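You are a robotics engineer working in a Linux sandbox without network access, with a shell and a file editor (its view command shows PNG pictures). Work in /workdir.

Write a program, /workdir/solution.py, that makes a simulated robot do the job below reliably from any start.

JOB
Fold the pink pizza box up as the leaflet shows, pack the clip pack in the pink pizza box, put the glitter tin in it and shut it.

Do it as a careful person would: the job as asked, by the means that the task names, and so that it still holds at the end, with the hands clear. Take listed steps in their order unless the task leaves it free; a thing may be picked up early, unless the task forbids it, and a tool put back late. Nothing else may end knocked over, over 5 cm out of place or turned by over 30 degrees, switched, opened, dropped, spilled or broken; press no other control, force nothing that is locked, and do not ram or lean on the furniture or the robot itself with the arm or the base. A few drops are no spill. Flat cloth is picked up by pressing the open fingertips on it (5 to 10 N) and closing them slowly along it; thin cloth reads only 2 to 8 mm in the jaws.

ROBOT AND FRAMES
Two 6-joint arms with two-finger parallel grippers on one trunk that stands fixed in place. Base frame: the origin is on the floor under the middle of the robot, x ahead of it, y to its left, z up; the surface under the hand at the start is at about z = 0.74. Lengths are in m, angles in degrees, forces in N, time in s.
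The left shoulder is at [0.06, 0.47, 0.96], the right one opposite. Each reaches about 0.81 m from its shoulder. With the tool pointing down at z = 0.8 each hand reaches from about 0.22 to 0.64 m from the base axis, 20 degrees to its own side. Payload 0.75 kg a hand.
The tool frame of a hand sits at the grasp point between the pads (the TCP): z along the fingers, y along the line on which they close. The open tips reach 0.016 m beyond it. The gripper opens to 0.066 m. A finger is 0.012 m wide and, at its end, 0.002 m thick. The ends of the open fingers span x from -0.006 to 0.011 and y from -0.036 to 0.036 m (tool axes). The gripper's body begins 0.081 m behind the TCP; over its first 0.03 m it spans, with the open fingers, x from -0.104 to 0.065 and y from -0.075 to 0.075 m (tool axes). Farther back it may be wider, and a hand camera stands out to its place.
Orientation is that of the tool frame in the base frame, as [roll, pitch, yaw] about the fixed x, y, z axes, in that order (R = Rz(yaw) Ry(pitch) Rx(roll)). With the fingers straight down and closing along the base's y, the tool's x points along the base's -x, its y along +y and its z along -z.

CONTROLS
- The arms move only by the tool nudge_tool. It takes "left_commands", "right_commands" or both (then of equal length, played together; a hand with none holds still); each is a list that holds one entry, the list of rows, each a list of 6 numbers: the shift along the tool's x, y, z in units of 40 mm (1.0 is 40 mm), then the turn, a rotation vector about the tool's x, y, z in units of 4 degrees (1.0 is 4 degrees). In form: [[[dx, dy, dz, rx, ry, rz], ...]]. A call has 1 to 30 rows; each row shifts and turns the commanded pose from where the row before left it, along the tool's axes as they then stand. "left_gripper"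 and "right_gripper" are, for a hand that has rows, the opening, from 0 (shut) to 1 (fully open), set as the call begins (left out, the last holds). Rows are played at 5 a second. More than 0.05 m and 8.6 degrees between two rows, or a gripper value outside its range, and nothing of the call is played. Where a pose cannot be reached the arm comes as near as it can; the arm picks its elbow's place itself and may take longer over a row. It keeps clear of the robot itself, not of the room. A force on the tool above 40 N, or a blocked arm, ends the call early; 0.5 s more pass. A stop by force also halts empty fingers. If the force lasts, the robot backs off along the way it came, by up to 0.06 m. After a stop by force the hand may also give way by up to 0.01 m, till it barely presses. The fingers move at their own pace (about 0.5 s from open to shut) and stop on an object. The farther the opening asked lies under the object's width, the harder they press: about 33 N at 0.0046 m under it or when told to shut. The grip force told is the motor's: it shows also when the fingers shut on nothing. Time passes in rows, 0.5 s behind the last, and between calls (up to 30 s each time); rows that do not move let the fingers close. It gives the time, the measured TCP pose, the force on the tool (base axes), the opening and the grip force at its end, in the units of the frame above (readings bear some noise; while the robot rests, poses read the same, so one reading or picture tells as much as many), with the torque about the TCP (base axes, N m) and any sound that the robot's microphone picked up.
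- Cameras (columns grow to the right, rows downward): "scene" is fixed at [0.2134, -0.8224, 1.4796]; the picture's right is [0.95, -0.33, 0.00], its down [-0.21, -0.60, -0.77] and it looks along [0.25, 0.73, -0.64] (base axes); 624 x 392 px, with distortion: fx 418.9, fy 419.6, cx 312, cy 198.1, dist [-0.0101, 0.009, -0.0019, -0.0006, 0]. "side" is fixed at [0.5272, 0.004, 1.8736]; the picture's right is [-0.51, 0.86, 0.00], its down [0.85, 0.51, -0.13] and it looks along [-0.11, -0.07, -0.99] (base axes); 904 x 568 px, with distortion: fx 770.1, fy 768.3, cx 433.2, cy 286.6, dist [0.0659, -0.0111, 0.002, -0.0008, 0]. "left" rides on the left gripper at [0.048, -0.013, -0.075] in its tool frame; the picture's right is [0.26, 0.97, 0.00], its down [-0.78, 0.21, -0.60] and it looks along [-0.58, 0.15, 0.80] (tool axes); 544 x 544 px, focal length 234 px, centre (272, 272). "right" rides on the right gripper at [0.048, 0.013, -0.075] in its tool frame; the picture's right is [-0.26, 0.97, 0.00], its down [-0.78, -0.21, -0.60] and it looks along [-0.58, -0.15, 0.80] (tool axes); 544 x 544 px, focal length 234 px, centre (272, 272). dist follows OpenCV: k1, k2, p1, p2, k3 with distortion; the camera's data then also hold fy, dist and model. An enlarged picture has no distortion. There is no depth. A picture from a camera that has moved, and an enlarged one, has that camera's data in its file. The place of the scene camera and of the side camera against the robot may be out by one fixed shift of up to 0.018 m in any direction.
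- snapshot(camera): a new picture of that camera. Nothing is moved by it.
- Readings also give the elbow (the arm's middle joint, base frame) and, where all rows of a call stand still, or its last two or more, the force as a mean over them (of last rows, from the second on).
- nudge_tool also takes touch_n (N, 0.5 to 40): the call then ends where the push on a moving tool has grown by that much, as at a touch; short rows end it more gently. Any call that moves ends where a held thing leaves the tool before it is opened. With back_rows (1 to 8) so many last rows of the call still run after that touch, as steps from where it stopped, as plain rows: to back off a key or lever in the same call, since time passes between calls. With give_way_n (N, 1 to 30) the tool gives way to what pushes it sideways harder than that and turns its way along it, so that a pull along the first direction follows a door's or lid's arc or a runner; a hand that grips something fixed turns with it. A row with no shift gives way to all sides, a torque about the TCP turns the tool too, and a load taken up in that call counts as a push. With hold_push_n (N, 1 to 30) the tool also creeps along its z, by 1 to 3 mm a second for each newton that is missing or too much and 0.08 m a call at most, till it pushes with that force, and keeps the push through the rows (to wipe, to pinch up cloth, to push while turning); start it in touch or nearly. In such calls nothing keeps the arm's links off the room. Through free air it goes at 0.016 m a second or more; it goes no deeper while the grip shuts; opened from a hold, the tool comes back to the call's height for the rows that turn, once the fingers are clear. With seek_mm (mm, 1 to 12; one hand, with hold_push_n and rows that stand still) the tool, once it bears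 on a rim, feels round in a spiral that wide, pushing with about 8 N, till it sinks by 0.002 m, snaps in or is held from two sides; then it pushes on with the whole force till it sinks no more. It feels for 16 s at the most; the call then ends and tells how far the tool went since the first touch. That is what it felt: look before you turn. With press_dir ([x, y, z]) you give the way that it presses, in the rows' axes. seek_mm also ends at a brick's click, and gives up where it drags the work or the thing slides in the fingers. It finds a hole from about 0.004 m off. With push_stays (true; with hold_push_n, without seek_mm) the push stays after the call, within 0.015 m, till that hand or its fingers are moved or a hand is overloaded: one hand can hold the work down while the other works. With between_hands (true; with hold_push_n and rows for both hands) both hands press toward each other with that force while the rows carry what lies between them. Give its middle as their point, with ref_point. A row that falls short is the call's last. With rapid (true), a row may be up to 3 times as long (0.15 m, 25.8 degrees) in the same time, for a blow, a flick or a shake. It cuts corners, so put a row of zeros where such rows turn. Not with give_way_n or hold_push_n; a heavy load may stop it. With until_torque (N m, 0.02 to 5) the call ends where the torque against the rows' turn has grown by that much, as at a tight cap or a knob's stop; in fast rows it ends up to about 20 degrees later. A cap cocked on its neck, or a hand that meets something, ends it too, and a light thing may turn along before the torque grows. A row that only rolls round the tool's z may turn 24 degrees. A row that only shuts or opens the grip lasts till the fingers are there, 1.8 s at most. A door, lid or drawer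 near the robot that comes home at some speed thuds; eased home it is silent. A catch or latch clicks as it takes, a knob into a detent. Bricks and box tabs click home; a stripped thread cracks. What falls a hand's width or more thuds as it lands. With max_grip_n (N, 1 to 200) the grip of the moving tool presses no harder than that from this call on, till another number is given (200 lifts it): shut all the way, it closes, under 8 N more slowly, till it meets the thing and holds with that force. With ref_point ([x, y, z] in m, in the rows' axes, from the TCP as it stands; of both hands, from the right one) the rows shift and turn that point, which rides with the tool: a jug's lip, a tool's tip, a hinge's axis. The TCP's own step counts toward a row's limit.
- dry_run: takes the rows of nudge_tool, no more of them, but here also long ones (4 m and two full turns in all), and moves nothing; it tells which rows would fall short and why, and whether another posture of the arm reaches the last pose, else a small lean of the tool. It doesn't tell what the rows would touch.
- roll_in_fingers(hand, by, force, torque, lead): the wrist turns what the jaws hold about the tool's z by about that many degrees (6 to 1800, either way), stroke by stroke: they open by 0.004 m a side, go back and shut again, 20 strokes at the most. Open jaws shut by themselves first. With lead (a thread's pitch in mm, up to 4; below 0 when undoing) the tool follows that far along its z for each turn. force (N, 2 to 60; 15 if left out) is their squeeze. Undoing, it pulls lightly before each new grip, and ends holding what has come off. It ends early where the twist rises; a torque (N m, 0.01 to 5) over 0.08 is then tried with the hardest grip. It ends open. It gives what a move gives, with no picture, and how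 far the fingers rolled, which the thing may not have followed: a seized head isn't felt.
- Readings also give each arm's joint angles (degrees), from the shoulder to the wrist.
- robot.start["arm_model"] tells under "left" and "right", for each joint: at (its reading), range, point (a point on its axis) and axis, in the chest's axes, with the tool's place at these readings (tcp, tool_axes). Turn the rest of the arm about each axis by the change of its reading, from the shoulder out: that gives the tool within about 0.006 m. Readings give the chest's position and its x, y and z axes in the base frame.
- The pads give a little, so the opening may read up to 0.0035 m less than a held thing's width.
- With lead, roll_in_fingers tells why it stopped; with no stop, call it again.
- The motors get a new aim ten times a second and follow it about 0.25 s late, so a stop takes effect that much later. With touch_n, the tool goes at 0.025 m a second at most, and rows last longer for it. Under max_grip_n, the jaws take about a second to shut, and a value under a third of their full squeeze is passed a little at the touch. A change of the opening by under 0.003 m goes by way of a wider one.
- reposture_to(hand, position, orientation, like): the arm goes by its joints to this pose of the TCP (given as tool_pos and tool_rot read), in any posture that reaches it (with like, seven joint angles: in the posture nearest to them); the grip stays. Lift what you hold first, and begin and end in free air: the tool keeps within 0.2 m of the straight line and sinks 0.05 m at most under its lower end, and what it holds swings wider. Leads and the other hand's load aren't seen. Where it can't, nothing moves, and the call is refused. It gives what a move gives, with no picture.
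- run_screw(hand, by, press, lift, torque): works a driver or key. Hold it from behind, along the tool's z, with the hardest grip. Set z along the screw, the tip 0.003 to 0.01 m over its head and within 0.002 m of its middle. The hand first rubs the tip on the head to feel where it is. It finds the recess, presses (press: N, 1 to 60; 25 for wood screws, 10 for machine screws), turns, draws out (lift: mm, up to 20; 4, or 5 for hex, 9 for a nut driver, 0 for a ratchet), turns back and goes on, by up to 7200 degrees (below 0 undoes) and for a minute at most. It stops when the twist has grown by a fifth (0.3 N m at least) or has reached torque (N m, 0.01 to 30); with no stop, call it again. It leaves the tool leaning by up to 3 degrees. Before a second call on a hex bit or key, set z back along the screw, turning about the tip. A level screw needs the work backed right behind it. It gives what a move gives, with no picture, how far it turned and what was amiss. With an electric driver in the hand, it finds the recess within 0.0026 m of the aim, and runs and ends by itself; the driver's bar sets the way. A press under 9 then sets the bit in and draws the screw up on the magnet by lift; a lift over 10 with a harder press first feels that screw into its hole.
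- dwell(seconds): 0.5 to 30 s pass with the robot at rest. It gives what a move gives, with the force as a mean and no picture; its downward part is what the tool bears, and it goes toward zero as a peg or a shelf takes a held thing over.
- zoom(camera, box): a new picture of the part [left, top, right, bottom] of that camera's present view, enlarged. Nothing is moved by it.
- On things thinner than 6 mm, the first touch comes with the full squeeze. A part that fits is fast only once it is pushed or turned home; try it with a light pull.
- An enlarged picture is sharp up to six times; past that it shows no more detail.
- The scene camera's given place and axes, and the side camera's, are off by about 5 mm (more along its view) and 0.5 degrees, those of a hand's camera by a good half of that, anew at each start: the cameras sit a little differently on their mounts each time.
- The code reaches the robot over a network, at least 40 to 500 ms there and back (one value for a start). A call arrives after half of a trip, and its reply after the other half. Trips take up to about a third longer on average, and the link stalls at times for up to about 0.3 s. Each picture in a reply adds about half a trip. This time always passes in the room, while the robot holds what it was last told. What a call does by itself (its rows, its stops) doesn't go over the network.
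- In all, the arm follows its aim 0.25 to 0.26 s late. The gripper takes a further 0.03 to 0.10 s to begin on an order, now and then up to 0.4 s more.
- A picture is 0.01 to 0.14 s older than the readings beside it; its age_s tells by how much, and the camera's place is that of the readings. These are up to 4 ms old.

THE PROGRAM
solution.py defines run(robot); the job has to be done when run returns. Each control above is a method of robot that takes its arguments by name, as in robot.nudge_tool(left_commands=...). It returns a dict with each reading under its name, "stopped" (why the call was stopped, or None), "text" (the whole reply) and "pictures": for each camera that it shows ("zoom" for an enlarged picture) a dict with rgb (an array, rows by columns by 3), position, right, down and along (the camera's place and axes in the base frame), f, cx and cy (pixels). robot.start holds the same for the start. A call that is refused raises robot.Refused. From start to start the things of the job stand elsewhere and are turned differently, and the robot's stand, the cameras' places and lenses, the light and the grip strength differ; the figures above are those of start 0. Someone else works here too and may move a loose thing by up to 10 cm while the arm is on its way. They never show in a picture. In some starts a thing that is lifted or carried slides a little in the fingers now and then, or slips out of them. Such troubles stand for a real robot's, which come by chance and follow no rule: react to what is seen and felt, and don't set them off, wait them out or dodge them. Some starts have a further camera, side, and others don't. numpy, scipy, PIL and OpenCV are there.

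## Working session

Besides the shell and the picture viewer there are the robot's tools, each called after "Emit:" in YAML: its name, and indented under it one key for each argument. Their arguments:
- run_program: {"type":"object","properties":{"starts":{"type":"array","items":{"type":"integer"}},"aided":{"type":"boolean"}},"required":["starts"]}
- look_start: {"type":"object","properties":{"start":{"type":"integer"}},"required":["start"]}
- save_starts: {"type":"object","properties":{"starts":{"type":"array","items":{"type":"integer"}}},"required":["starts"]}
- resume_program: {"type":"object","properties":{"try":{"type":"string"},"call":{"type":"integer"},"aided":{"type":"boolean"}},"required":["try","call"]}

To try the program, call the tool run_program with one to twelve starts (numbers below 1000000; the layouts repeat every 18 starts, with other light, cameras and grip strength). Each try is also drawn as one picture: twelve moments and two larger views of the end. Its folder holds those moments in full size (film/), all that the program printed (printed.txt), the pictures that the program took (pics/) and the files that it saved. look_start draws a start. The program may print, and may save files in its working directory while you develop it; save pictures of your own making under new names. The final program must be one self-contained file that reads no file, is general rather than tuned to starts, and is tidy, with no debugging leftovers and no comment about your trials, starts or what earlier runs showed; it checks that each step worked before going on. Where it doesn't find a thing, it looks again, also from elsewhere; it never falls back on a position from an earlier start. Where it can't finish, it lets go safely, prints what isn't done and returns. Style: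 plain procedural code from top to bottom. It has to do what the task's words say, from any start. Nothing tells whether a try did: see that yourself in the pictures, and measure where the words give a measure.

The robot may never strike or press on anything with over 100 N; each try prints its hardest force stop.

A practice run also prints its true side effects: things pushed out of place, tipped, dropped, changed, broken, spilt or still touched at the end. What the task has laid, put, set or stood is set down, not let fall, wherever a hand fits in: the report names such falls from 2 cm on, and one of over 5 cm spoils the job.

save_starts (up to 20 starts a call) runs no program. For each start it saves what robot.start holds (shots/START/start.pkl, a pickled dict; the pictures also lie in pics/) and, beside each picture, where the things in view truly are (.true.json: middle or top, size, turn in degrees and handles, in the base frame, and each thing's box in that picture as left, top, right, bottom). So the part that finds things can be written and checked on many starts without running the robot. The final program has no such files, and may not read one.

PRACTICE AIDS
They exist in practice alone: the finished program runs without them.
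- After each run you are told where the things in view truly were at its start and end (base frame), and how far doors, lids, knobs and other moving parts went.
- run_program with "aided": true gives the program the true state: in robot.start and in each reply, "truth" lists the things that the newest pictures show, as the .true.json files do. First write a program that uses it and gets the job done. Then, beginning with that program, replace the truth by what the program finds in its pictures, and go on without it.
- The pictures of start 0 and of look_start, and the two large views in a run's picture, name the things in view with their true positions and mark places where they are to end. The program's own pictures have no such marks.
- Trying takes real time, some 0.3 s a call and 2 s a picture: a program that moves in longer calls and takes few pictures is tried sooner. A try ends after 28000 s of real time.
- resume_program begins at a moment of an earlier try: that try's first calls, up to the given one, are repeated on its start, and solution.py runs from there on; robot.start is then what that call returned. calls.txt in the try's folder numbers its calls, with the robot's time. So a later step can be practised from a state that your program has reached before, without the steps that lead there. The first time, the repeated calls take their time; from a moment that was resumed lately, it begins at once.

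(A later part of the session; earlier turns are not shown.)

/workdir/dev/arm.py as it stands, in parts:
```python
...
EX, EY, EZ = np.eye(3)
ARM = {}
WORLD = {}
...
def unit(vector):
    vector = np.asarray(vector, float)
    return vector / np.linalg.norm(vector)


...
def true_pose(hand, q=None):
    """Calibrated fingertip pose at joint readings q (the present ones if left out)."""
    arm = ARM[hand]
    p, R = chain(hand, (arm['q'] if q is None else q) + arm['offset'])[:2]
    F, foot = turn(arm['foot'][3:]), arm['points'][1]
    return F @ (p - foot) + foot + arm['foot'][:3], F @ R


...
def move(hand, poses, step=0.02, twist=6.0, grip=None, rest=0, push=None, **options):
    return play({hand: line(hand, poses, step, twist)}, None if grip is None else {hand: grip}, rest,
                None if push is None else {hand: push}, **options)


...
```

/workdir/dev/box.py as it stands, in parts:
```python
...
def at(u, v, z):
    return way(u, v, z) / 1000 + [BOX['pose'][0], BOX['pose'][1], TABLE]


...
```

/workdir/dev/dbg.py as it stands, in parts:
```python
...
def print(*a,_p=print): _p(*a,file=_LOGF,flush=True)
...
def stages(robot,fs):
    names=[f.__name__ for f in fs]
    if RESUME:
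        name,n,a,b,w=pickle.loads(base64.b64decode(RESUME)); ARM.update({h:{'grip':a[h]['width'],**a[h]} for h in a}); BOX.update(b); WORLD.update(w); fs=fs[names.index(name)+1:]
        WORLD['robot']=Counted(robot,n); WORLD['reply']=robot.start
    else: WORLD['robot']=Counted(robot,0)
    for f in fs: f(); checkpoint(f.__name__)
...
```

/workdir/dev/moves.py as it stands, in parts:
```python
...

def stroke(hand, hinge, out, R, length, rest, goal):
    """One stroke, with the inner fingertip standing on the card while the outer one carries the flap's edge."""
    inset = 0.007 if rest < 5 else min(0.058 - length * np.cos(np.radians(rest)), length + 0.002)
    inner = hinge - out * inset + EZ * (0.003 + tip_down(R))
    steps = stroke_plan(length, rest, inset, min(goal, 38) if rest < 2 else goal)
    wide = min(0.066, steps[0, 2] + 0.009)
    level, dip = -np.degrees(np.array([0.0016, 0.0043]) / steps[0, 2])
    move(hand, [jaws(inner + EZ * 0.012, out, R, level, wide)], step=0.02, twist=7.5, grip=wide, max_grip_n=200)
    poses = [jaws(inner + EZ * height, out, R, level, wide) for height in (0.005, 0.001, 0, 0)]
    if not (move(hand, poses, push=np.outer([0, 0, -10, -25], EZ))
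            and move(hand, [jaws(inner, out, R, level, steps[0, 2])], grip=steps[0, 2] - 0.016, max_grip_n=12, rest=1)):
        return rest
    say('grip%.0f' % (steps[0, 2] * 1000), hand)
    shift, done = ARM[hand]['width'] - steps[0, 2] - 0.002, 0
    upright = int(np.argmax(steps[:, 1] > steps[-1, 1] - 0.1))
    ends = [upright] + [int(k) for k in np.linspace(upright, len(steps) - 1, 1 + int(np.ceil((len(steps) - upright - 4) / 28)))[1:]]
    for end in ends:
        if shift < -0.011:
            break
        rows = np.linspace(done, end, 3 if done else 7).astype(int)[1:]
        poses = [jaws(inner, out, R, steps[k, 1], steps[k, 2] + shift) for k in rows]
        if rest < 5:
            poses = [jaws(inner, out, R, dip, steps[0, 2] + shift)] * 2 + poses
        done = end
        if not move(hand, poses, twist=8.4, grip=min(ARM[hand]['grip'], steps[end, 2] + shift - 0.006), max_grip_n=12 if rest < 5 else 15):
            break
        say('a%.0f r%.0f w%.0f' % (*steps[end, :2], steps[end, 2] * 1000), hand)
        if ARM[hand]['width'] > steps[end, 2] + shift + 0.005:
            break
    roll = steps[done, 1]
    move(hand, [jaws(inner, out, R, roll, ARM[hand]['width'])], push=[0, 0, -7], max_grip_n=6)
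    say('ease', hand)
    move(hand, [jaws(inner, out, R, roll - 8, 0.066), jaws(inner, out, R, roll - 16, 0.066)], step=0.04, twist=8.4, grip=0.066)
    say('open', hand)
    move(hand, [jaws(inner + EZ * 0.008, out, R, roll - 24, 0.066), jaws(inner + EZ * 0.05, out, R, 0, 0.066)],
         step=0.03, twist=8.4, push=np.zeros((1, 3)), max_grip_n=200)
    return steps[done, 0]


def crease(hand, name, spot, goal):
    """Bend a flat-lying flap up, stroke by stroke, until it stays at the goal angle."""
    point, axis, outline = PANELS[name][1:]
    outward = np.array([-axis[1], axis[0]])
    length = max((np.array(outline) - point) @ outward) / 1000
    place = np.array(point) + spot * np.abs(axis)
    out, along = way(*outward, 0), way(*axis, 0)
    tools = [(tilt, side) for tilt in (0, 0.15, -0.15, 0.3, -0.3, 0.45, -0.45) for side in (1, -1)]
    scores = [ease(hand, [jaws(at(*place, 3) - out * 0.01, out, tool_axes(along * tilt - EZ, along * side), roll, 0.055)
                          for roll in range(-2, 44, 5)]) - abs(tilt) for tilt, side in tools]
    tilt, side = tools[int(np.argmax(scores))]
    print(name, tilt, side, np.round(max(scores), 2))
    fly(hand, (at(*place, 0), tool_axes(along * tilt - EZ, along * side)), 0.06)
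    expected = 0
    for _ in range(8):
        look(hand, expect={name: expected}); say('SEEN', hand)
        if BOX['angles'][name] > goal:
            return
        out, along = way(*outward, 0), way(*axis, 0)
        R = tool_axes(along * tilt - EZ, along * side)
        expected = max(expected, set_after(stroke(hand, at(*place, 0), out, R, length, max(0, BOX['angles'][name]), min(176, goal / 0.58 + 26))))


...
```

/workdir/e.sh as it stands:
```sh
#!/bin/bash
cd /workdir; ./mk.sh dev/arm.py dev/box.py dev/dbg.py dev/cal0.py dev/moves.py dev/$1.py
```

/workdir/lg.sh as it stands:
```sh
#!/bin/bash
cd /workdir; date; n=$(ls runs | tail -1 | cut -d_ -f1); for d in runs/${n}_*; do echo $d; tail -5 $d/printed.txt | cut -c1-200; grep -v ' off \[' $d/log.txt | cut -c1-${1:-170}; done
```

```bash
cd /workdir && ./lg.sh 130
```

```text
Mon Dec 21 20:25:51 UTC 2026
runs/026_start17
far 0 1 1.0
SEEN    t52 r 97,-62,53 e-5,-2,-7 F-3,-1,0 w0.1  B422,-175,-1 
grip56  t56 r 122,-61,2 e-0,-1,-1 F1,-0,29 w57.3  B422,-175,-1 
a38 r33 w55 t59 r 120,-61,17 e3,-1,-2 F9,4,21 w47.8 far=38 B422,-175,-1 
ease    t60 r 114,-64,15 e-1,-4,-2 F4,1,2 w39.4 far=13 B416,-176,-1 
open    t62 r 125,-61,13 e-1,-1,-1 F-5,-3,16 w65.5 far=12 B411,-176,0 
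SEEN    t63 r 138,-61,53 e0,-1,-1 F-4,-2,0 w65.6  B411,-175,0 
grip58  t67 r 120,-61,2 e-1,-1,-1 F2,1,28 w57.8  B411,-175,0 
a60 r40 w54 t69 r 113,-61,19 e2,-1,-2 F5,2,23 w43.9 far=56 B405,-176,-1 
ease    t70 r 111,-62,19 e2,-2,1 F5,2,6 w43.9  B404,-176,-1 
open    t71 r 120,-61,17 e-2,-1,-0 F-6,-3,17 w65.7 far=26 B398,-178,0 
SEEN    t72 r 138,-59,53 e1,-1,-1 F-3,-2,-0 w66.1  B398,-178,0 
grip58  t76 r 115,-62,2 e-1,-2,-1 F1,-0,28 w56.2  B398,-178,0 
a79 r40 w49 t78 r 106,-61,18 e1,-1,-1 F1,1,22 w42.5 far=81 B398,-178,0 
ease    t79 r 105,-61,18 e1,-1,1 F5,3,6 w42.2  B397,-178,0 
open    t80 r 116,-60,17 e-2,0,-0 F-6,-4,17 w65.2 far=40 B394,-179,0 
SEEN    t82 r 125,-60,53 e-0,-1,-1 F-2,-1,1 w65.9  B394,-179,0 
grip58  t86 r 106,-61,2 e-4,-1,-1 F-1,-2,30 w55.7 far=43 B394,-179,0 
a100 r40 w40 t87 r 91,-59,13 e-4,1,-2 F-6,-4,28 w29.0 far=114 B396,-178,-1 
a122 r40 w22 t88 r 89,-59,9 e1,1,-1 F4,1,22 w13.0 far=135 B396,-178,-1 
a146 r40 w12 t90 r 89,-59,9 e5,1,3 F8,2,22 w9.2 far=137 fbe=-3.4 ffe=-3.3 B396,-178,-1 
ease    t90 r 90,-60,11 e5,0,4 F4,1,13 w4.5 fbe=-4.9 ffe=-4.8 B395,-178,-1 
open    t92 r 109,-62,17 e-2,-2,-0 F-6,-4,16 w65.1 far=74 fbe=-0.7 ffe=-0.7 B389,-180,0 
SEEN    t93 r 119,-59,53 e-0,-1,-1 F-2,-2,1 w65.3  B389,-180,0 
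CP far_side 73
near 0 1 1.0
SEEN    t98 r -103,-64,53 e-2,-4,-7 F2,2,-1 w65.3  B389,-180,0 
grip56  t102 r -124,-62,2 e-2,-2,-1 F-2,-1,22 w53.9  B387,-180,0 
a38 r33 w55 t104 r -121,-62,17 e-5,-2,-1 F-7,-3,30 w48.1 near=39 B388,-180,0 
ease    t105 r -121,-61,17 e-6,-1,0 F-8,-4,18 w47.6  B388,-180,0 
open    t106 r -126,-59,13 e0,1,-1 F1,4,2 w65.7 near=16 B396,-179,-1 
SEEN    t108 r -134,-62,53 e-1,-0,-1 F1,2,-2 w65.8  B396,-181,-1 
grip58  t112 r -121,-62,2 e-1,-2,-1 F-2,1,20 w56.0  B394,-181,-1 
a64 r40 w53 t114 r -115,-62,19 e-5,-2,-1 F-6,-4,28 w43.5 near=59 B399,-181,-1 
ease    t115 r -113,-60,19 e-5,-0,1 F-7,-3,16 w43.6  B401,-180,-1 
open    t116 r -120,-59,17 e1,1,-0 F2,3,3 w65.8 near=28 B408,-179,-1 
SEEN    t117 r -136,-61,53 e-1,0,-1 F2,2,0 w66.1  B407,-180,-1 
grip58  t121 r -116,-60,2 e-0,-0,-1 F-0,0,23 w55.4  B406,-180,-1 
a82 r40 w48 t123 r -107,-60,16 e-4,-0,-2 F-5,-2,27 w37.9 near=86 B407,-180,-1 
CUT stopped in row 1 (right hand): the held thing left the tool; the commanded pose is now the measured one []
ease    t124 r -108,-60,16 e0,0,0 F-1,-0,8 w36.5  B408,-180,-1 
open    t126 r -117,-58,17 e0,2,-0 F1,3,1 w65.7 near=45 B416,-178,-1 
SEEN    t127 r -130,-60,51 e-1,0,-3 F1,2,-2 w66.1  B416,-179,-1 
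grip58  t131 r -106,-60,2 e2,-0,-1 F3,3,19 w51.3 near=50 B414,-179,-1 
a101 r40 w42 t133 r -90,-60,12 e1,-0,-3 F-1,0,26 w25.0 near=117 B413,-179,-1 
a123 r40 w24 t134 r -89,-60,9 e-4,-0,-0 F-7,-3,32 w12.4 near=137 nbe=-3.9 nfe=-3.9 B413,-180,-1 
CUT stopped in row 2 (right hand): the force on the tool passed its limit at 40 N (the readings are from after the stop); the comm
ease    t136 r -88,-60,9 e-8,0,4 F-13,-8,33 w9.2 near=139 B415,-179,-1 
CUT stopped in row 1 (right hand): the force on the tool passed its limit at 48 N (the readings are from after the stop); the comm
open    t137 r -88,-56,16 e0,0,0 F-3,-1,4 w26.8 near=103 nbe=-0.4 nfe=-0.4 B429,-175,-2 
SEEN    t139 r -112,-64,48 e-0,-1,-6 F1,2,-2 w16.1 near=75 B417,-177,-1 
CP near_side 110
near wing 0 1 1.0
SEEN    t142 r -100,-269,55 e-3,1,-5 F3,-0,-1 w16.1  B417,-177,-1 
grip48  t146 r -116,-271,2 e-2,-1,-1 F-1,-0,20 w45.1  B416,-177,-1 
CUT stopped in row 3 (right hand): the force on the tool passed its limit at 46 N (the readings are from after the stop); the comm
ease    t149 r -112,-271,16 e-4,-1,0 F-7,-2,18 w41.6  B417,-176,-1 
open    t150 r -122,-270,13 e-1,-0,-0 F-0,1,6 w65.0  B419,-175,0 
SEEN    t152 r -129,-270,52 e-0,-0,-2 F2,0,-1 w65.7  B419,-175,0 
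grip48  t156 r -116,-271,2 e-2,-1,-1 F-1,-0,22 w45.7  B418,-175,-1 
CUT stopped in row 3 (right hand): the force on the tool passed its limit at 47 N (the readings are from after the stop); the comm
ease    t159 r -116,-270,17 e-1,-0,-3 F0,-0,5 w45.1  B417,-175,-1 
open    t160 r -127,-270,14 e-6,-0,0 F-2,1,11 w64.7  B417,-175,-1 
SEEN    t161 r -123,-271,51 e-3,0,-3 F1,0,-0 w66.0  B417,-175,-1 
grip48  t165 r -117,-270,3 e-3,0,-1 F-3,0,25 w42.1  B417,-175,-1 
CUT stopped in row 3 (right hand): the force on the tool passed its limit at 47 N (the readings are from after the stop); the comm
ease    t169 r -112,-270,15 e-0,0,-3 F-3,0,9 w41.4  B419,-175,0 
open    t170 r -124,-270,13 e-3,0,-0 F-1,1,8 w65.0  B420,-174,0 
SEEN    t171 r -130,-270,52 e-1,-1,-2 F2,-0,-1 w66.2  B420,-175,0 
grip48  t175 r -115,-271,2 e-1,-1,-1 F-2,-1,25 w45.7  B420,-175,0 
CUT stopped in row 3 (right hand): the force on the tool passed its limit at 48 N (the readings are from after the stop); the comm
ease    t179 r -110,-271,17 e2,-1,-2 F2,-1,11 w45.9  B420,-175,0 
open    t180 r -122,-271,13 e-1,-1,-0 F2,-1,8 w65.3  B420,-175,0 
SEEN    t181 r -125,-270,51 e-3,0,-3 F1,0,-2 w66.0  B419,-175,0 
grip48  t185 r -117,-270,2 e-3,-0,-1 F-0,-1,24 w42.6  B419,-175,0 
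CUT stopped in row 3 (right hand): the force on the tool passed its limit at 48 N (the readings are from after the stop); the comm
ease    t188 r -111,-270,16 e-0,-0,-2 F-1,-0,11 w42.1  B420,-174,0 
open    t190 r -124,-270,13 e-2,-0,-0 F-3,0,11 w64.3  B420,-174,0 
SEEN    t191 r -126,-271,52 e-1,-1,-2 F3,0,-1 w66.0  B420,-174,0 
grip48  t194 r -115,-271,2 e-1,-1,-1 F-3,1,26 w44.7  B420,-174,0 
CUT stopped in row 3 (right hand): the force on the tool passed its limit at 50 N (the readings are from after the stop); the comm
ease    t198 r -112,-271,16 e1,-1,-2 F-0,1,9 w43.5  B419,-174,0 
open    t199 r -124,-271,13 e-2,-1,-0 F-1,-0,8 w64.5  B420,-174,0 
SEEN    t200 r -123,-271,52 e-2,-1,-2 F2,-1,-1 w65.9  B420,-174,0 
grip48  t204 r -116,-271,2 e-2,-1,-1 F-1,-1,25 w43.8  B419,-174,0 
CUT stopped in row 3 (right hand): the force on the tool passed its limit at 43 N (the readings are from after the stop); the comm
ease    t207 r -111,-271,16 e-1,-1,-1 F-0,-0,14 w42.3  B420,-174,0 
open    t209 r -124,-271,13 e-3,-1,-0 F2,-1,7 w65.4  B420,-174,0 
SEEN    t210 r -128,-269,52 e-3,0,-2 F1,-1,-1 w65.8  B420,-174,0 
grip48  t214 r -116,-270,2 e-2,-0,-1 F-1,-1,20 w42.9  B420,-174,0 
CUT stopped in row 3 (right hand): the force on the tool passed its limit at 47 N (the readings are from after the stop); the comm
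ease    t218 r -112,-270,16 e-1,-0,-2 F-3,1,7 w42.2  B422,-173,1 
open    t219 r -120,-270,13 e1,-0,-0 F1,1,4 w65.7  B426,-172,1 
CP near_wing 176
```

```bash
cd /workdir && cut -c1-200 runs/025_start17/log.txt; cat mk.sh; cat tools/fake.py; ls runs/026_start17
```

```text
near wing i7 per6 d1.7 G12 P25 lv-2.0/-1.8 e1.0 grip48 t57 r -116,-270,2 e-2,-0,-1 F-0,-1,19 w44.8  B422,-175,-1 
   roll t59 r -112,-270,16 e-4,-0,-0 F-7,-1,27 w40.7 nw=41 B422,-175,-1 
CUT stopped in row 2 (right hand): the force on the tool passed its limit at 45 N (the readings are from after the stop); the commanded pose is now the measured one []
   set 15.1
near i7 per6 d1.7 G12 P25 lv-1.7/-1.6 e1.0 grip56 t68 r -123,-62,2 e-1,-2,-1 F0,-0,20 w54.2 nw=15 B424,-175,-1 
   roll t70 r -119,-61,17 e-3,-1,-1 F-5,-3,29 w48.9 near=39 B424,-175,-1 
CUT stopped in row 2 (right hand): the force on the tool passed its limit at 46 N (the readings are from after the stop); the commanded pose is now the measured one []
   set 13.9
flap i7 per6 d1.7 G12 P25 lv-2.0/-2.2 e1.0 grip48 t79 r 1,-376,2 e1,0,-1 F3,-1,28 w47.1  B427,-174,-1 
   roll t82 r 1,-375,15 e1,-4,-1 F5,-5,20 w38.3 flap=37 B427,-174,-1 
   set 13.1
far wing i7 per6 d1.7 G12 P25 lv-2.0/-2.1 e0.8 grip48 t91 r 114,-271,3 e-0,-1,-1 F3,-0,26 w48.4 flap=13 B427,-170,-1 
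   roll t93 r 106,-270,12 e-3,-0,-5 F-3,-0,25 w30.6 fw=11 B427,-170,-1 
   set 10.6
far i7 per6 d1.7 G12 P25 lv-1.7/-2.0 e1.0 grip56 t102 r 122,-61,2 e-1,-1,-1 F1,0,23 w57.0 near=14 B425,-169,-2 
   roll t104 r 115,-61,15 e-2,-1,-5 F-1,-0,27 w40.4 far=8.7 B427,-169,-3 
   set 8.7
CP t1 82
#!/bin/bash
cd /workdir; cat "$@" > solution.py
if [ -n "$RES" ]; then echo "RESUME='$(base64 -w0 $RES)'" >> solution.py; python3 -c "import pickle;print('resume at call',pickle.load(open('$RES','rb'))[1])"; else echo "RESUME=None" >> solution.py; fi
[ -z "$NOFAKE" ] && python3 tools/fake.py ${ST:-17} 2>&1 | tail -${TL:-25}
# kinematic stand-in: catches reach errors and typos before a real run
import sys,pickle,json,runpy,os,numpy as np
from scipy.spatial.transform import Rotation
n=int(sys.argv[1]) if len(sys.argv)>1 else 17
os.makedirs('/tmp/fake',exist_ok=True); os.chdir('/tmp/fake')
S={}; exec(compile(open('/workdir/solution.py').read(),'solution.py','exec'),S)
class R:
    fake=True
    class Refused(Exception): pass
    def __init__(s):
        s.start=pickle.load(open(f'/workdir/shots/{n}/start.pkl','rb'))
        s.start['truth']=json.load(open(f'/workdir/shots/{n}/pics/000_side.true.json'))['things']; s.w={'left':.066,'right':.066}; s.t=0; s.calls=0
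    def rep(s,**k):
        r=dict(s.start); r.update(stopped=None,text='',time=s.t); s.calls+=1
        for h in S['HANDS']:
            q=k.get(h,S['ARM'][h]['aim']); p,M=S['chain'](h,q)[:2]
            r[h+'_tool_pos']=p-M@S['TIP']; r[h+'_tool_rot']=Rotation.from_matrix(M).as_euler('xyz',degrees=True); r[h+'_joint angles']=np.insert(np.degrees(q),2,0); r[h+'_gripper_width']=s.w[h]
        return r
    def reposture_to(s,hand,position,orientation,like): s.t+=1.5; return s.rep(**{hand:np.radians(np.delete(like,2))})
    def nudge_tool(s,**k):
        for h in S['HANDS']:
            if h+'_commands' in k:
                a=np.array(k[h+'_commands'][0]); m=len(a); f=3 if k.get('rapid') else 1
                assert (np.linalg.norm(a[:,:3],axis=1)*.04).max()<.05*f and (np.linalg.norm(a[:,3:],axis=1)*4).max()<8.6*f,('row too long',h,np.abs(a).max(0))
            if h+'_gripper' in k: s.w[h]=k[h+'_gripper']*.066+(.01 if k.get('max_grip_n',200)<200 else 0)
        f=sys._getframe()
        while f and f.f_code.co_name!='stroke': f=f.f_back
        if f and k.get('max_grip_n',200)<200: s.w[f.f_locals['hand']]=f.f_locals['steps'][f.f_locals.get('done',0)][2]
        s.t+=m*.2+.7; return s.rep()
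    def dwell(s,seconds): s.t+=seconds; return s.rep()
    def snapshot(s,camera): return {'pictures':{camera:s.start['pictures'][camera]}}
    def zoom(s,camera,box): return {'pictures':{'zoom':s.start['pictures'][camera]}}
from scipy.spatial import cKDTree
import cv2,traceback
def grid(x,y,z,d=12):
    g=np.stack(np.meshgrid(*[np.linspace(a,b,int(abs(b-a)/d)+2) for a,b in(x,y,z)]),-1).reshape(-1,3); return g*[1,1,-1]/1000
BODY=np.vstack([grid((-30,25),(-76,76),(88,117)),grid((25,62),(-28,28),(88,112)),grid((-125,-45),(-27,27),(110,155)),grid((-45,32),(-32,32),(117,216))])
def fing(w):
    return np.array([(x,s*y,-b) for b in range(25,90,8) for x in(max(-31,-5-.384*b),0,min(24,5+.22*b)) for y in(w*500+.1*b,w*500+min(26,2+.41*b)) for s in(1,-1)])/1000
PP={}
for k,v in S['PANELS'].items():
    P=np.array(v[3],np.float32); g=np.stack(np.meshgrid(*[np.linspace(a,b,int((b-a)/7)+2) for a,b in zip(P.min(0),P.max(0))]),-1).reshape(-1,2)
    g=np.array([q for q in g if cv2.pointPolygonTest(P,tuple(map(float,q)),True)>-.1]); PP[k]=np.c_[g,np.full(len(g),1.5)]
WARN={}
def check(qs,ws):
    F=S['frames'](S['BOX']['pose'],S['BOX']['angles']); T=cKDTree(np.vstack([PP[k]@F[k][0].T+F[k][1] for k in PP]))
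    where='>'.join('%s:%d'%(f.name,f.lineno) if i==0 else f.name for i,f in enumerate([f for f in traceback.extract_stack() if f.filename=='solution.py' and f.name not in('run','stages','move','follow')][::-1]))
    def warn(k,d,lim):
        if d<lim: WARN[(where,k)]=min(d,WARN.get((where,k),9))
    for i in range(max(map(len,qs.values()))):
        C={}
        for h in S['HANDS']:
            p,M=S['true_pose'](h,qs[h][min(i,len(qs[h])-1)] if h in qs else S['ARM'][h]['aim']); B=BODY@M.T+p; C[h]=np.vstack([B,fing(ws[h])@M.T+p])
            if h in qs:
                warn(h+' table',B[:,2].min()-.74,.028); warn(h+' card',T.query(B)[0].min(),.012)
                warn(h+' robot',np.maximum(C[h][:,0]-.156,C[h][:,2]-.90).min(),.01)
                warn(h+' leaflet',((.53+(C[h][:,2]-.74)*.7-C[h][:,0])*.82).min(),.0)
        warn('hands',cKDTree(C['left']).query(C['right'])[0].min(),.03)
_play,_jump=S['play'],S['jump']
def play(paths,grip=None,*a,**k): check(paths,{**r.w,**(grip or {})}); return _play(paths,grip,*a,**k)
def jump(h,q): check({h:np.linspace(S['ARM'][h]['aim'],q,15)},r.w); return _jump(h,q)
S['play'],S['jump']=play,jump
import atexit; atexit.register(lambda:[print('  %s %s %.0f'%(k[0],k[1],v*1000)) for k,v in WARN.items()])
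r=R(); S['run'](r); print('fake ok t=%.0f calls=%d'%(r.t,r.calls))
calls.txt
cp_far_side.pkl
cp_near_side.pkl
cp_near_wing.pkl
film
film.png
log.txt
pics
printed.txt
servo.pkl
snap039.pkl
snap047.pkl
snap055.pkl
snap063.pkl
snap073.pkl
snap076.pkl
snap084.pkl
snap092.pkl
snap100.pkl
snap110.pkl
snap113.pkl
snap121.pkl
snap129.pkl
snap137.pkl
snap145.pkl
snap153.pkl
snap161.pkl
snap169.pkl
solution.py
```

View /workdir/runs/026_start17/film.png

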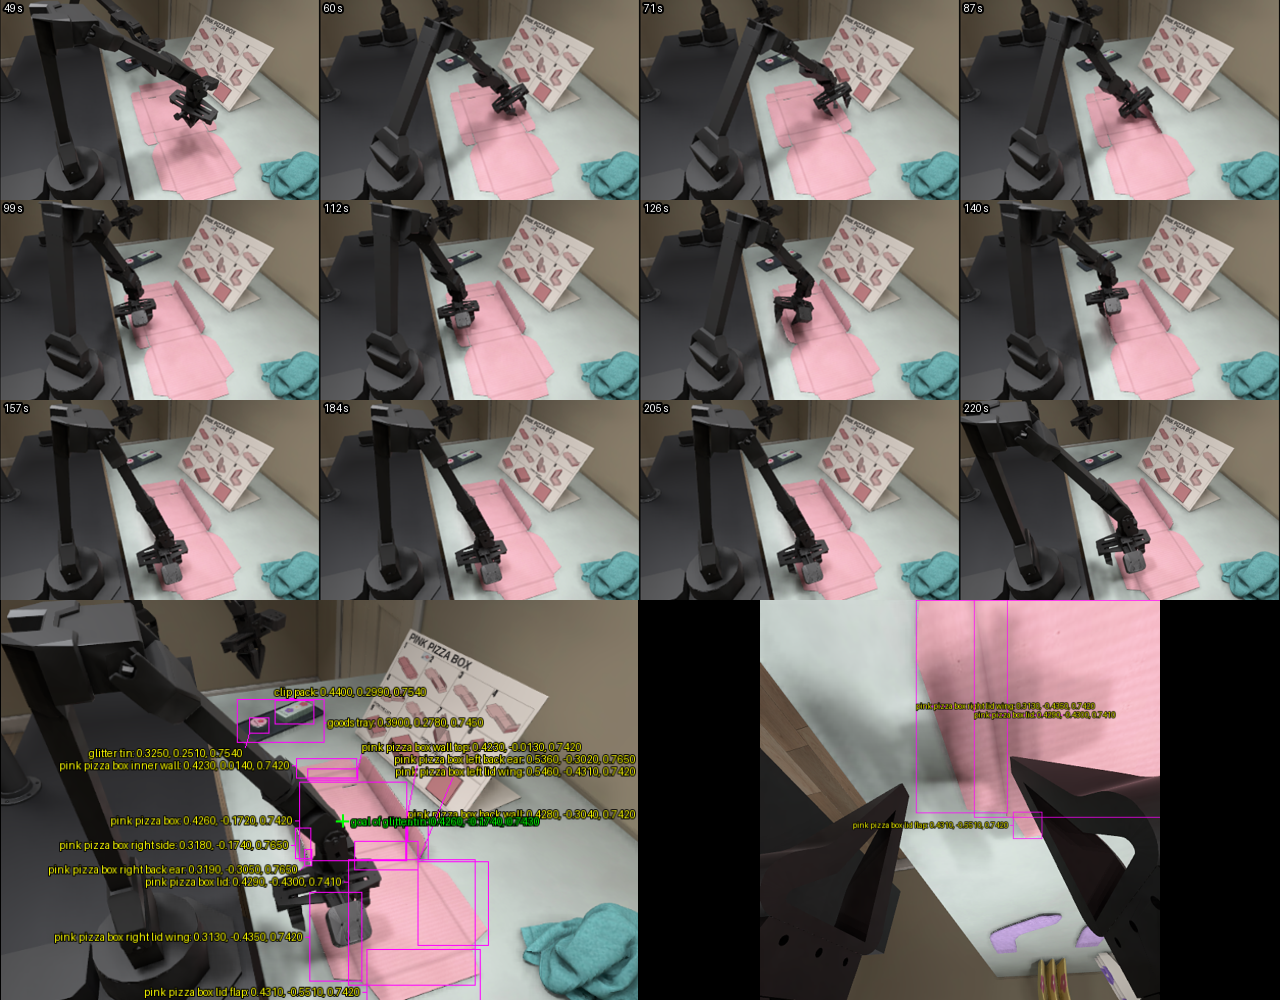

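```bash
cd /workdir && python3 - <<'E'
s=open('dev/moves.py').read()
s=s.replace("def stroke(hand, hinge, out, R, length, rest, goal):","def stroke(hand, hinge, out, R, length, rest, goal, press):")
s=s.replace("push=np.outer([0, 0, -10, -25], EZ))","push=np.outer([0, 0, -10, -press], EZ))")
s=s.replace("""        done = end
        if not move(hand, poses, twist=8.4, grip=min(ARM[hand]['grip'], steps[end, 2] + shift - 0.006), max_grip_n=12 if rest < 5 else 15):
            break
""","""        if not move(hand, poses, twist=8.4, grip=min(ARM[hand]['grip'], steps[end, 2] + shift - 0.006), max_grip_n=12 if rest < 5 else 15):
            WORLD['cut'] = True
            break
        done = end
""")
s=s.replace("    roll = steps[done, 1]\n","    roll = np.degrees(np.arcsin(-true_pose(hand)[1][:, 2] @ -out))\n")
s=s.replace("""    expected = 0
""","""    expected = 0
    away = (at(*place, 0) - ARM[hand]['points'][1]) * [1, 1, 0]
    press = 25 - max(0, -out @ unit(away)) * 0.3 / (away @ away)*2
""")
s=s.replace("min(176, goal / 0.58 + 26))))","min(176, goal / 0.58 + 26), press)))\n        if WORLD.pop('cut', False): press -= 3")
s=s.replace("print(name, tilt, side, np.round(max(scores), 2))","print(name, tilt, side, np.round(max(scores), 2))")
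open('dev/moves.py','w').write(s)
E
grep -n "roll = np.deg" dev/moves.py
cat > dev/e8.py <<'E'
def place(): pass
def far_side(): crease('right','far',-60,69)
def near_side(): crease('right','near',-60,69)
def near_wing(): crease('right','near wing',-270,87)
def flap(): crease('right','flap',0,87)
def run(robot): stages(robot,[begin,place,far_side,near_side,near_wing,flap])
E
RES=runs/026_start17/cp_near_side.pkl ./e.sh e8
```

```text
79:        roll = np.degrees(np.arctan2(z, x) - np.arcsin(min(1, depth / np.hypot(x, z))))
122:    roll = np.degrees(np.arcsin(-true_pose(hand)[1][:, 2] @ -out))
resume at call 110
fake ok t=149 calls=116
```

Emit:
resume_program:
  try: "026_start17"
  call: 110
  aided: true

```text
start 17: the program ran to its end; ended at 231 s after 79 calls; force stops 5, the hardest at 65 N; side effects: none; picture: runs/027_start17/film.png
truly, at the start (base frame, m): pink pizza box middle [0.391, -0.077, 0.741], turned 179.0 degrees; clip pack middle [0.44, 0.299, 0.754], turned -63.0 degrees; pink pizza box inside top [0.391, -0.079, 0.743], turned 179.0 degrees; glitter tin middle [0.325, 0.251, 0.754], turned -77.0 degrees; pink pizza box right side middle [0.265, -0.076, 0.741], turned to 0.0 degrees (shut 90.0, open 0.0); pink pizza box front wall middle [0.392, 0.054, 0.741], turned to -0.0 degrees (shut 90.0, open 0.0); pink pizza box right front ear middle [0.266, 0.056, 0.741], turned to -0.0 degrees (shut 90.0, open 0.0); pink pizza box back wall middle [0.39, -0.208, 0.741], turned to -0.0 degrees (shut 90.0, open 0.0); pink pizza box wall top middle [0.392, 0.082, 0.741], turned to -0.0 degrees (shut 90.0, open 0.0); pink pizza box right back ear middle [0.264, -0.207, 0.741], turned to 0.0 degrees (shut 90.0, open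 0.0); pink pizza box left side middle [0.517, -0.078, 0.741], turned to 0.0 degrees (shut 90.0, open 0.0); pink pizza box inner wall middle [0.392, 0.109, 0.741], turned to 0.0 degrees (shut 90.0, open 0.0); goods tray middle [0.39, 0.278, 0.745], turned -67.0 degrees; pink pizza box left front ear middle [0.518, 0.054, 0.741], turned to -0.0 degrees (shut 90.0, open 0.0); pink pizza box left back ear middle [0.516, -0.209, 0.741], turned to 0.0 degrees (shut 90.0, open 0.0); pink pizza box lid middle [0.389, -0.334, 0.741], turned to 0.0 degrees (shut 90.0, open 0.0)
truly, at the end (base frame, m): pink pizza box middle [0.459, -0.161, 0.742], turned -180.0 degrees; clip pack middle [0.44, 0.299, 0.754], turned -63.0 degrees; pink pizza box inside top [0.459, -0.163, 0.743], turned -180.0 degrees; pink pizza box lid flap middle [0.461, -0.518, 0.762], turned to 96.0 degrees (shut 90.0, open 0.0); pink pizza box lid middle [0.461, -0.419, 0.741], turned to 0.0 degrees (shut 90.0, open 0.0); pink pizza box right lid wing middle [0.365, -0.423, 0.761], turned to 93.7 degrees (shut 90.0, open 0.0); pink pizza box left lid wing middle [0.577, -0.421, 0.742], turned to 1.0 degrees (shut 90.0, open 0.0); goods tray middle [0.39, 0.278, 0.745], turned -67.0 degrees; pink pizza box back wall middle [0.46, -0.293, 0.741], turned to 0.0 degrees (shut 90.0, open 0.0); pink pizza box left back ear middle [0.575, -0.291, 0.762], turned to -0.0 degrees (shut 90.0, open 0.0); teal t-shirt middle [0.693, -0.621, 0.772]; pink pizza box right back ear middle [0.334, -0.293, 0.742], turned to 0.7 degrees (shut 90.0, open 0.0); pink pizza box inner wall middle [0.457, 0.025, 0.742], turned to 0.0 degrees (shut 90.0, open 0.0); pink pizza box right front ear middle [0.332, -0.03, 0.742],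 turned to 0.2 degrees (shut 90.0, open 0.0); pink pizza box wall top middle [0.458, -0.002, 0.742], turned to 0.2 degrees (shut 90.0, open 0.0); pink pizza box front wall middle [0.458, -0.03, 0.742], turned to -0.0 degrees (shut 90.0, open 0.0)
truly, parts that move: pink pizza box right side turns from 90 (shut) to 0 (open) degrees: 0 at the start, -0.3 to 0.8 on the way, 0.2 at the end; pink pizza box front wall turns from 90 (shut) to 0 (open) degrees: -0 at the start, -0 to 0.4 on the way, -0 at the end; pink pizza box right front ear turns from 90 (shut) to 0 (open) degrees: -0 at the start, -0 to 0.5 on the way, 0.2 at the end; pink pizza box back wall turns from 90 (shut) to 0 (open) degrees: -0 at the start, -0.5 to 0.3 on the way, 0 at the end; pink pizza box wall top turns from 90 (shut) to 0 (open) degrees: -0 at the start, -0 to 0.4 on the way, 0.2 at the end; pink pizza box right back ear turns from 90 (shut) to 0 (open) degrees: 0 at the start, 0 to 2.6 on the way, 0.7 at the end; pink pizza box left side turns from 90 (shut) to 0 (open) degrees: 0 at the start, 0 to 109.6 on the way, 56.8 at the end; pink pizza box inner wall turns from 90 (shut) to 0 (open) degrees: 0 at the start, 0 to 0.1 on the way, 0 at the end
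```

```bash
cd /workdir && ./lg.sh 130
```

```text
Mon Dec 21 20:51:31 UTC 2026
runs/027_start17
near wing 0 1 1.0
SEEN    t140 r -107,-269,55 e-2,0,-5 F2,1,-2 w65.8 near=0.2 nbe=1.3 B427,-179,-1 
grip48  t144 r -116,-271,3 e-2,-1,-1 F-1,-1,16 w45.2  B426,-179,-2 
a38 r33 w47 t147 r -112,-271,15 e-5,-1,-0 F-7,-2,25 w40.6 nw=40 B426,-179,-2 
ease    t148 r -113,-270,15 e-6,-0,-0 F-8,-2,16 w39.2  B428,-179,-2 
open    t149 r -123,-270,14 e-1,0,-0 F-1,-0,6 w65.0 nw=15 B432,-177,-1 
SEEN    t151 r -130,-270,53 e0,0,-1 F2,1,-2 w65.9  B432,-177,-1 
grip58  t154 r -109,-270,2 e-1,-0,-1 F-2,-0,16 w57.4  B431,-178,-1 
a73 r40 w49 t156 r -101,-270,18 e-5,-0,-0 F-7,-2,20 w42.9 nw=70 B432,-177,-1 
ease    t157 r -100,-270,19 e-4,-0,1 F-9,-0,15 w42.7 nw=72 B432,-177,-1 
open    t158 r -109,-270,18 e-0,0,0 F1,-1,4 w65.1 nw=34 B437,-177,-1 
SEEN    t160 r -118,-270,54 e0,-0,-0 F1,1,-1 w65.6  B437,-177,-1 
grip58  t164 r -102,-270,2 e0,0,-1 F-1,0,15 w54.3 nw=37 B436,-177,-1 
a100 r40 w39 t166 r -87,-270,13 e-1,0,-2 F-5,0,17 w26.6 nw=112 B435,-177,-1 
a126 r40 w21 t167 r -83,-270,8 e-4,0,-1 F-6,1,19 w9.0 nw=148 B435,-177,-1 
a152 r40 w12 t168 r -83,-270,7 e-8,0,1 F-9,-1,25 w7.6 nw=149 B435,-177,-1 
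ease    t169 r -83,-270,8 e-6,-0,1 F-10,-1,16 w7.6  B436,-177,-1 
open    t170 r -101,-269,18 e2,1,0 F3,-0,2 w66.0 nw=81 B445,-176,-1 
SEEN    t171 r -115,-271,53 e-1,-1,-1 F2,1,-1 w66.0  B445,-177,-1 
grip50  t175 r -78,-270,2 e1,0,-1 F0,1,14 w46.2 nw=83 B443,-177,-1 
a116 r40 w43 t177 r -68,-270,15 e-0,-0,-1 F-2,-0,19 w33.4 nw=130 B443,-177,-1 
a136 r40 w30 t178 r -66,-270,10 e-3,-0,-1 F-5,-1,17 w18.0 nw=154 B443,-177,-1 
a156 r40 w20 t179 r -65,-270,7 e-6,-0,-1 F-9,-1,19 w7.2 nw=168 B443,-177,-1 
a176 r40 w4 t180 r -65,-270,6 e-12,-0,3 F-14,-1,30 w6.5 nw=169 B443,-177,-1 
ease    t181 r -61,-270,7 e-5,0,1 F-9,0,15 w6.2  B447,-176,-1 
CUT stopped in row 2 (right hand): the force on the tool passed its limit at 46 N (the readings are from after the stop); the comm
open    t182 r -63,-270,21 e0,0,0 F1,-1,-0 w41.8 nw=98 B459,-175,1 
SEEN    t184 r -107,-270,51 e-0,1,-3 F2,1,-1 w28.0 nw=94 B458,-174,1 
CP near_wing 150
flap 0 1 1.0
SEEN    t188 r -6,-357,55 e-6,2,-5 F-3,1,-0 w28.0  B458,-174,1 
grip48  t192 r 1,-376,2 e1,1,-1 F2,-1,28 w47.7  B458,-174,1 
a39 r33 w47 t194 r 1,-376,14 e1,-5,-2 F4,-5,21 w38.4 flap=36 B458,-174,1 
ease    t196 r 1,-376,15 e1,-7,0 F-2,-4,15 w38.5  B458,-173,1 
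open    t196 r 1,-389,13 e1,-5,0 F1,-2,4 w65.5 flap=14 B458,-172,1 
SEEN    t198 r 1,-390,52 e-0,0,-2 F1,0,-2 w66.1  B458,-169,0 
grip58  t202 r -2,-370,2 e-2,0,-1 F-2,-1,29 w57.5  B458,-169,0 
a71 r40 w49 t204 r -1,-363,18 e-1,-4,-1 F1,-2,25 w43.3 flap=68 B458,-168,0 
ease    t205 r -2,-364,18 e-2,-6,1 F-4,-2,15 w42.9  B458,-168,0 
open    t206 r -2,-377,17 e-2,-5,0 F3,-2,6 w64.8 flap=34 B458,-167,0 
SEEN    t207 r -0,-380,52 e-1,-1,-2 F-0,-0,-0 w65.6  B458,-165,0 
grip58  t211 r -3,-361,2 e-3,3,-1 F-5,1,35 w52.0 flap=42 B458,-165,0 
a100 r40 w38 t213 r -3,-344,11 e-3,3,-2 F-4,1,27 w22.8 flap=120 B458,-165,0 
a126 r40 w20 t214 r -2,-342,8 e-2,-1,-0 F-3,-2,27 w9.1 flap=152 B458,-165,0 
a152 r40 w12 t215 r -2,-342,7 e-2,-5,2 F-4,-3,30 w9.0  B458,-165,0 
ease    t216 r -3,-344,10 e-3,-5,3 F-3,-2,12 w6.3 flap=145 B458,-165,0 
open    t218 r -2,-366,17 e-2,-0,-0 F1,0,5 w64.8 flap=83 B458,-163,0 
SEEN    t219 r -2,-371,53 e-1,-1,-1 F0,-0,-3 w65.5  B458,-163,0 
grip49  t223 r -2,-337,2 e-2,3,-1 F-3,1,29 w46.8 flap=89 B458,-163,0 
a118 r40 w42 t225 r -2,-325,14 e-2,5,-2 F-2,1,24 w30.4 flap=138 B458,-163,0 
a147 r40 w25 t226 r -2,-321,9 e-2,2,-2 F-0,-1,25 w13.3 flap=164 B458,-163,0 
a177 r40 w4 t227 r -2,-321,7 e-2,-5,3 F-4,-3,32 w3.0 flap=172 B458,-164,0 
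ease    t228 r -3,-320,7 e-3,-3,2 F-2,-1,10 w4.3  B458,-164,0 
open    t230 r -1,-346,17 e-1,-0,0 F2,0,5 w65.1 flap=96 B459,-162,0 
SEEN    t231 r -1,-350,53 e-1,-1,-1 F1,-1,-2 w66.1  B459,-161,0 
CP flap 189
```

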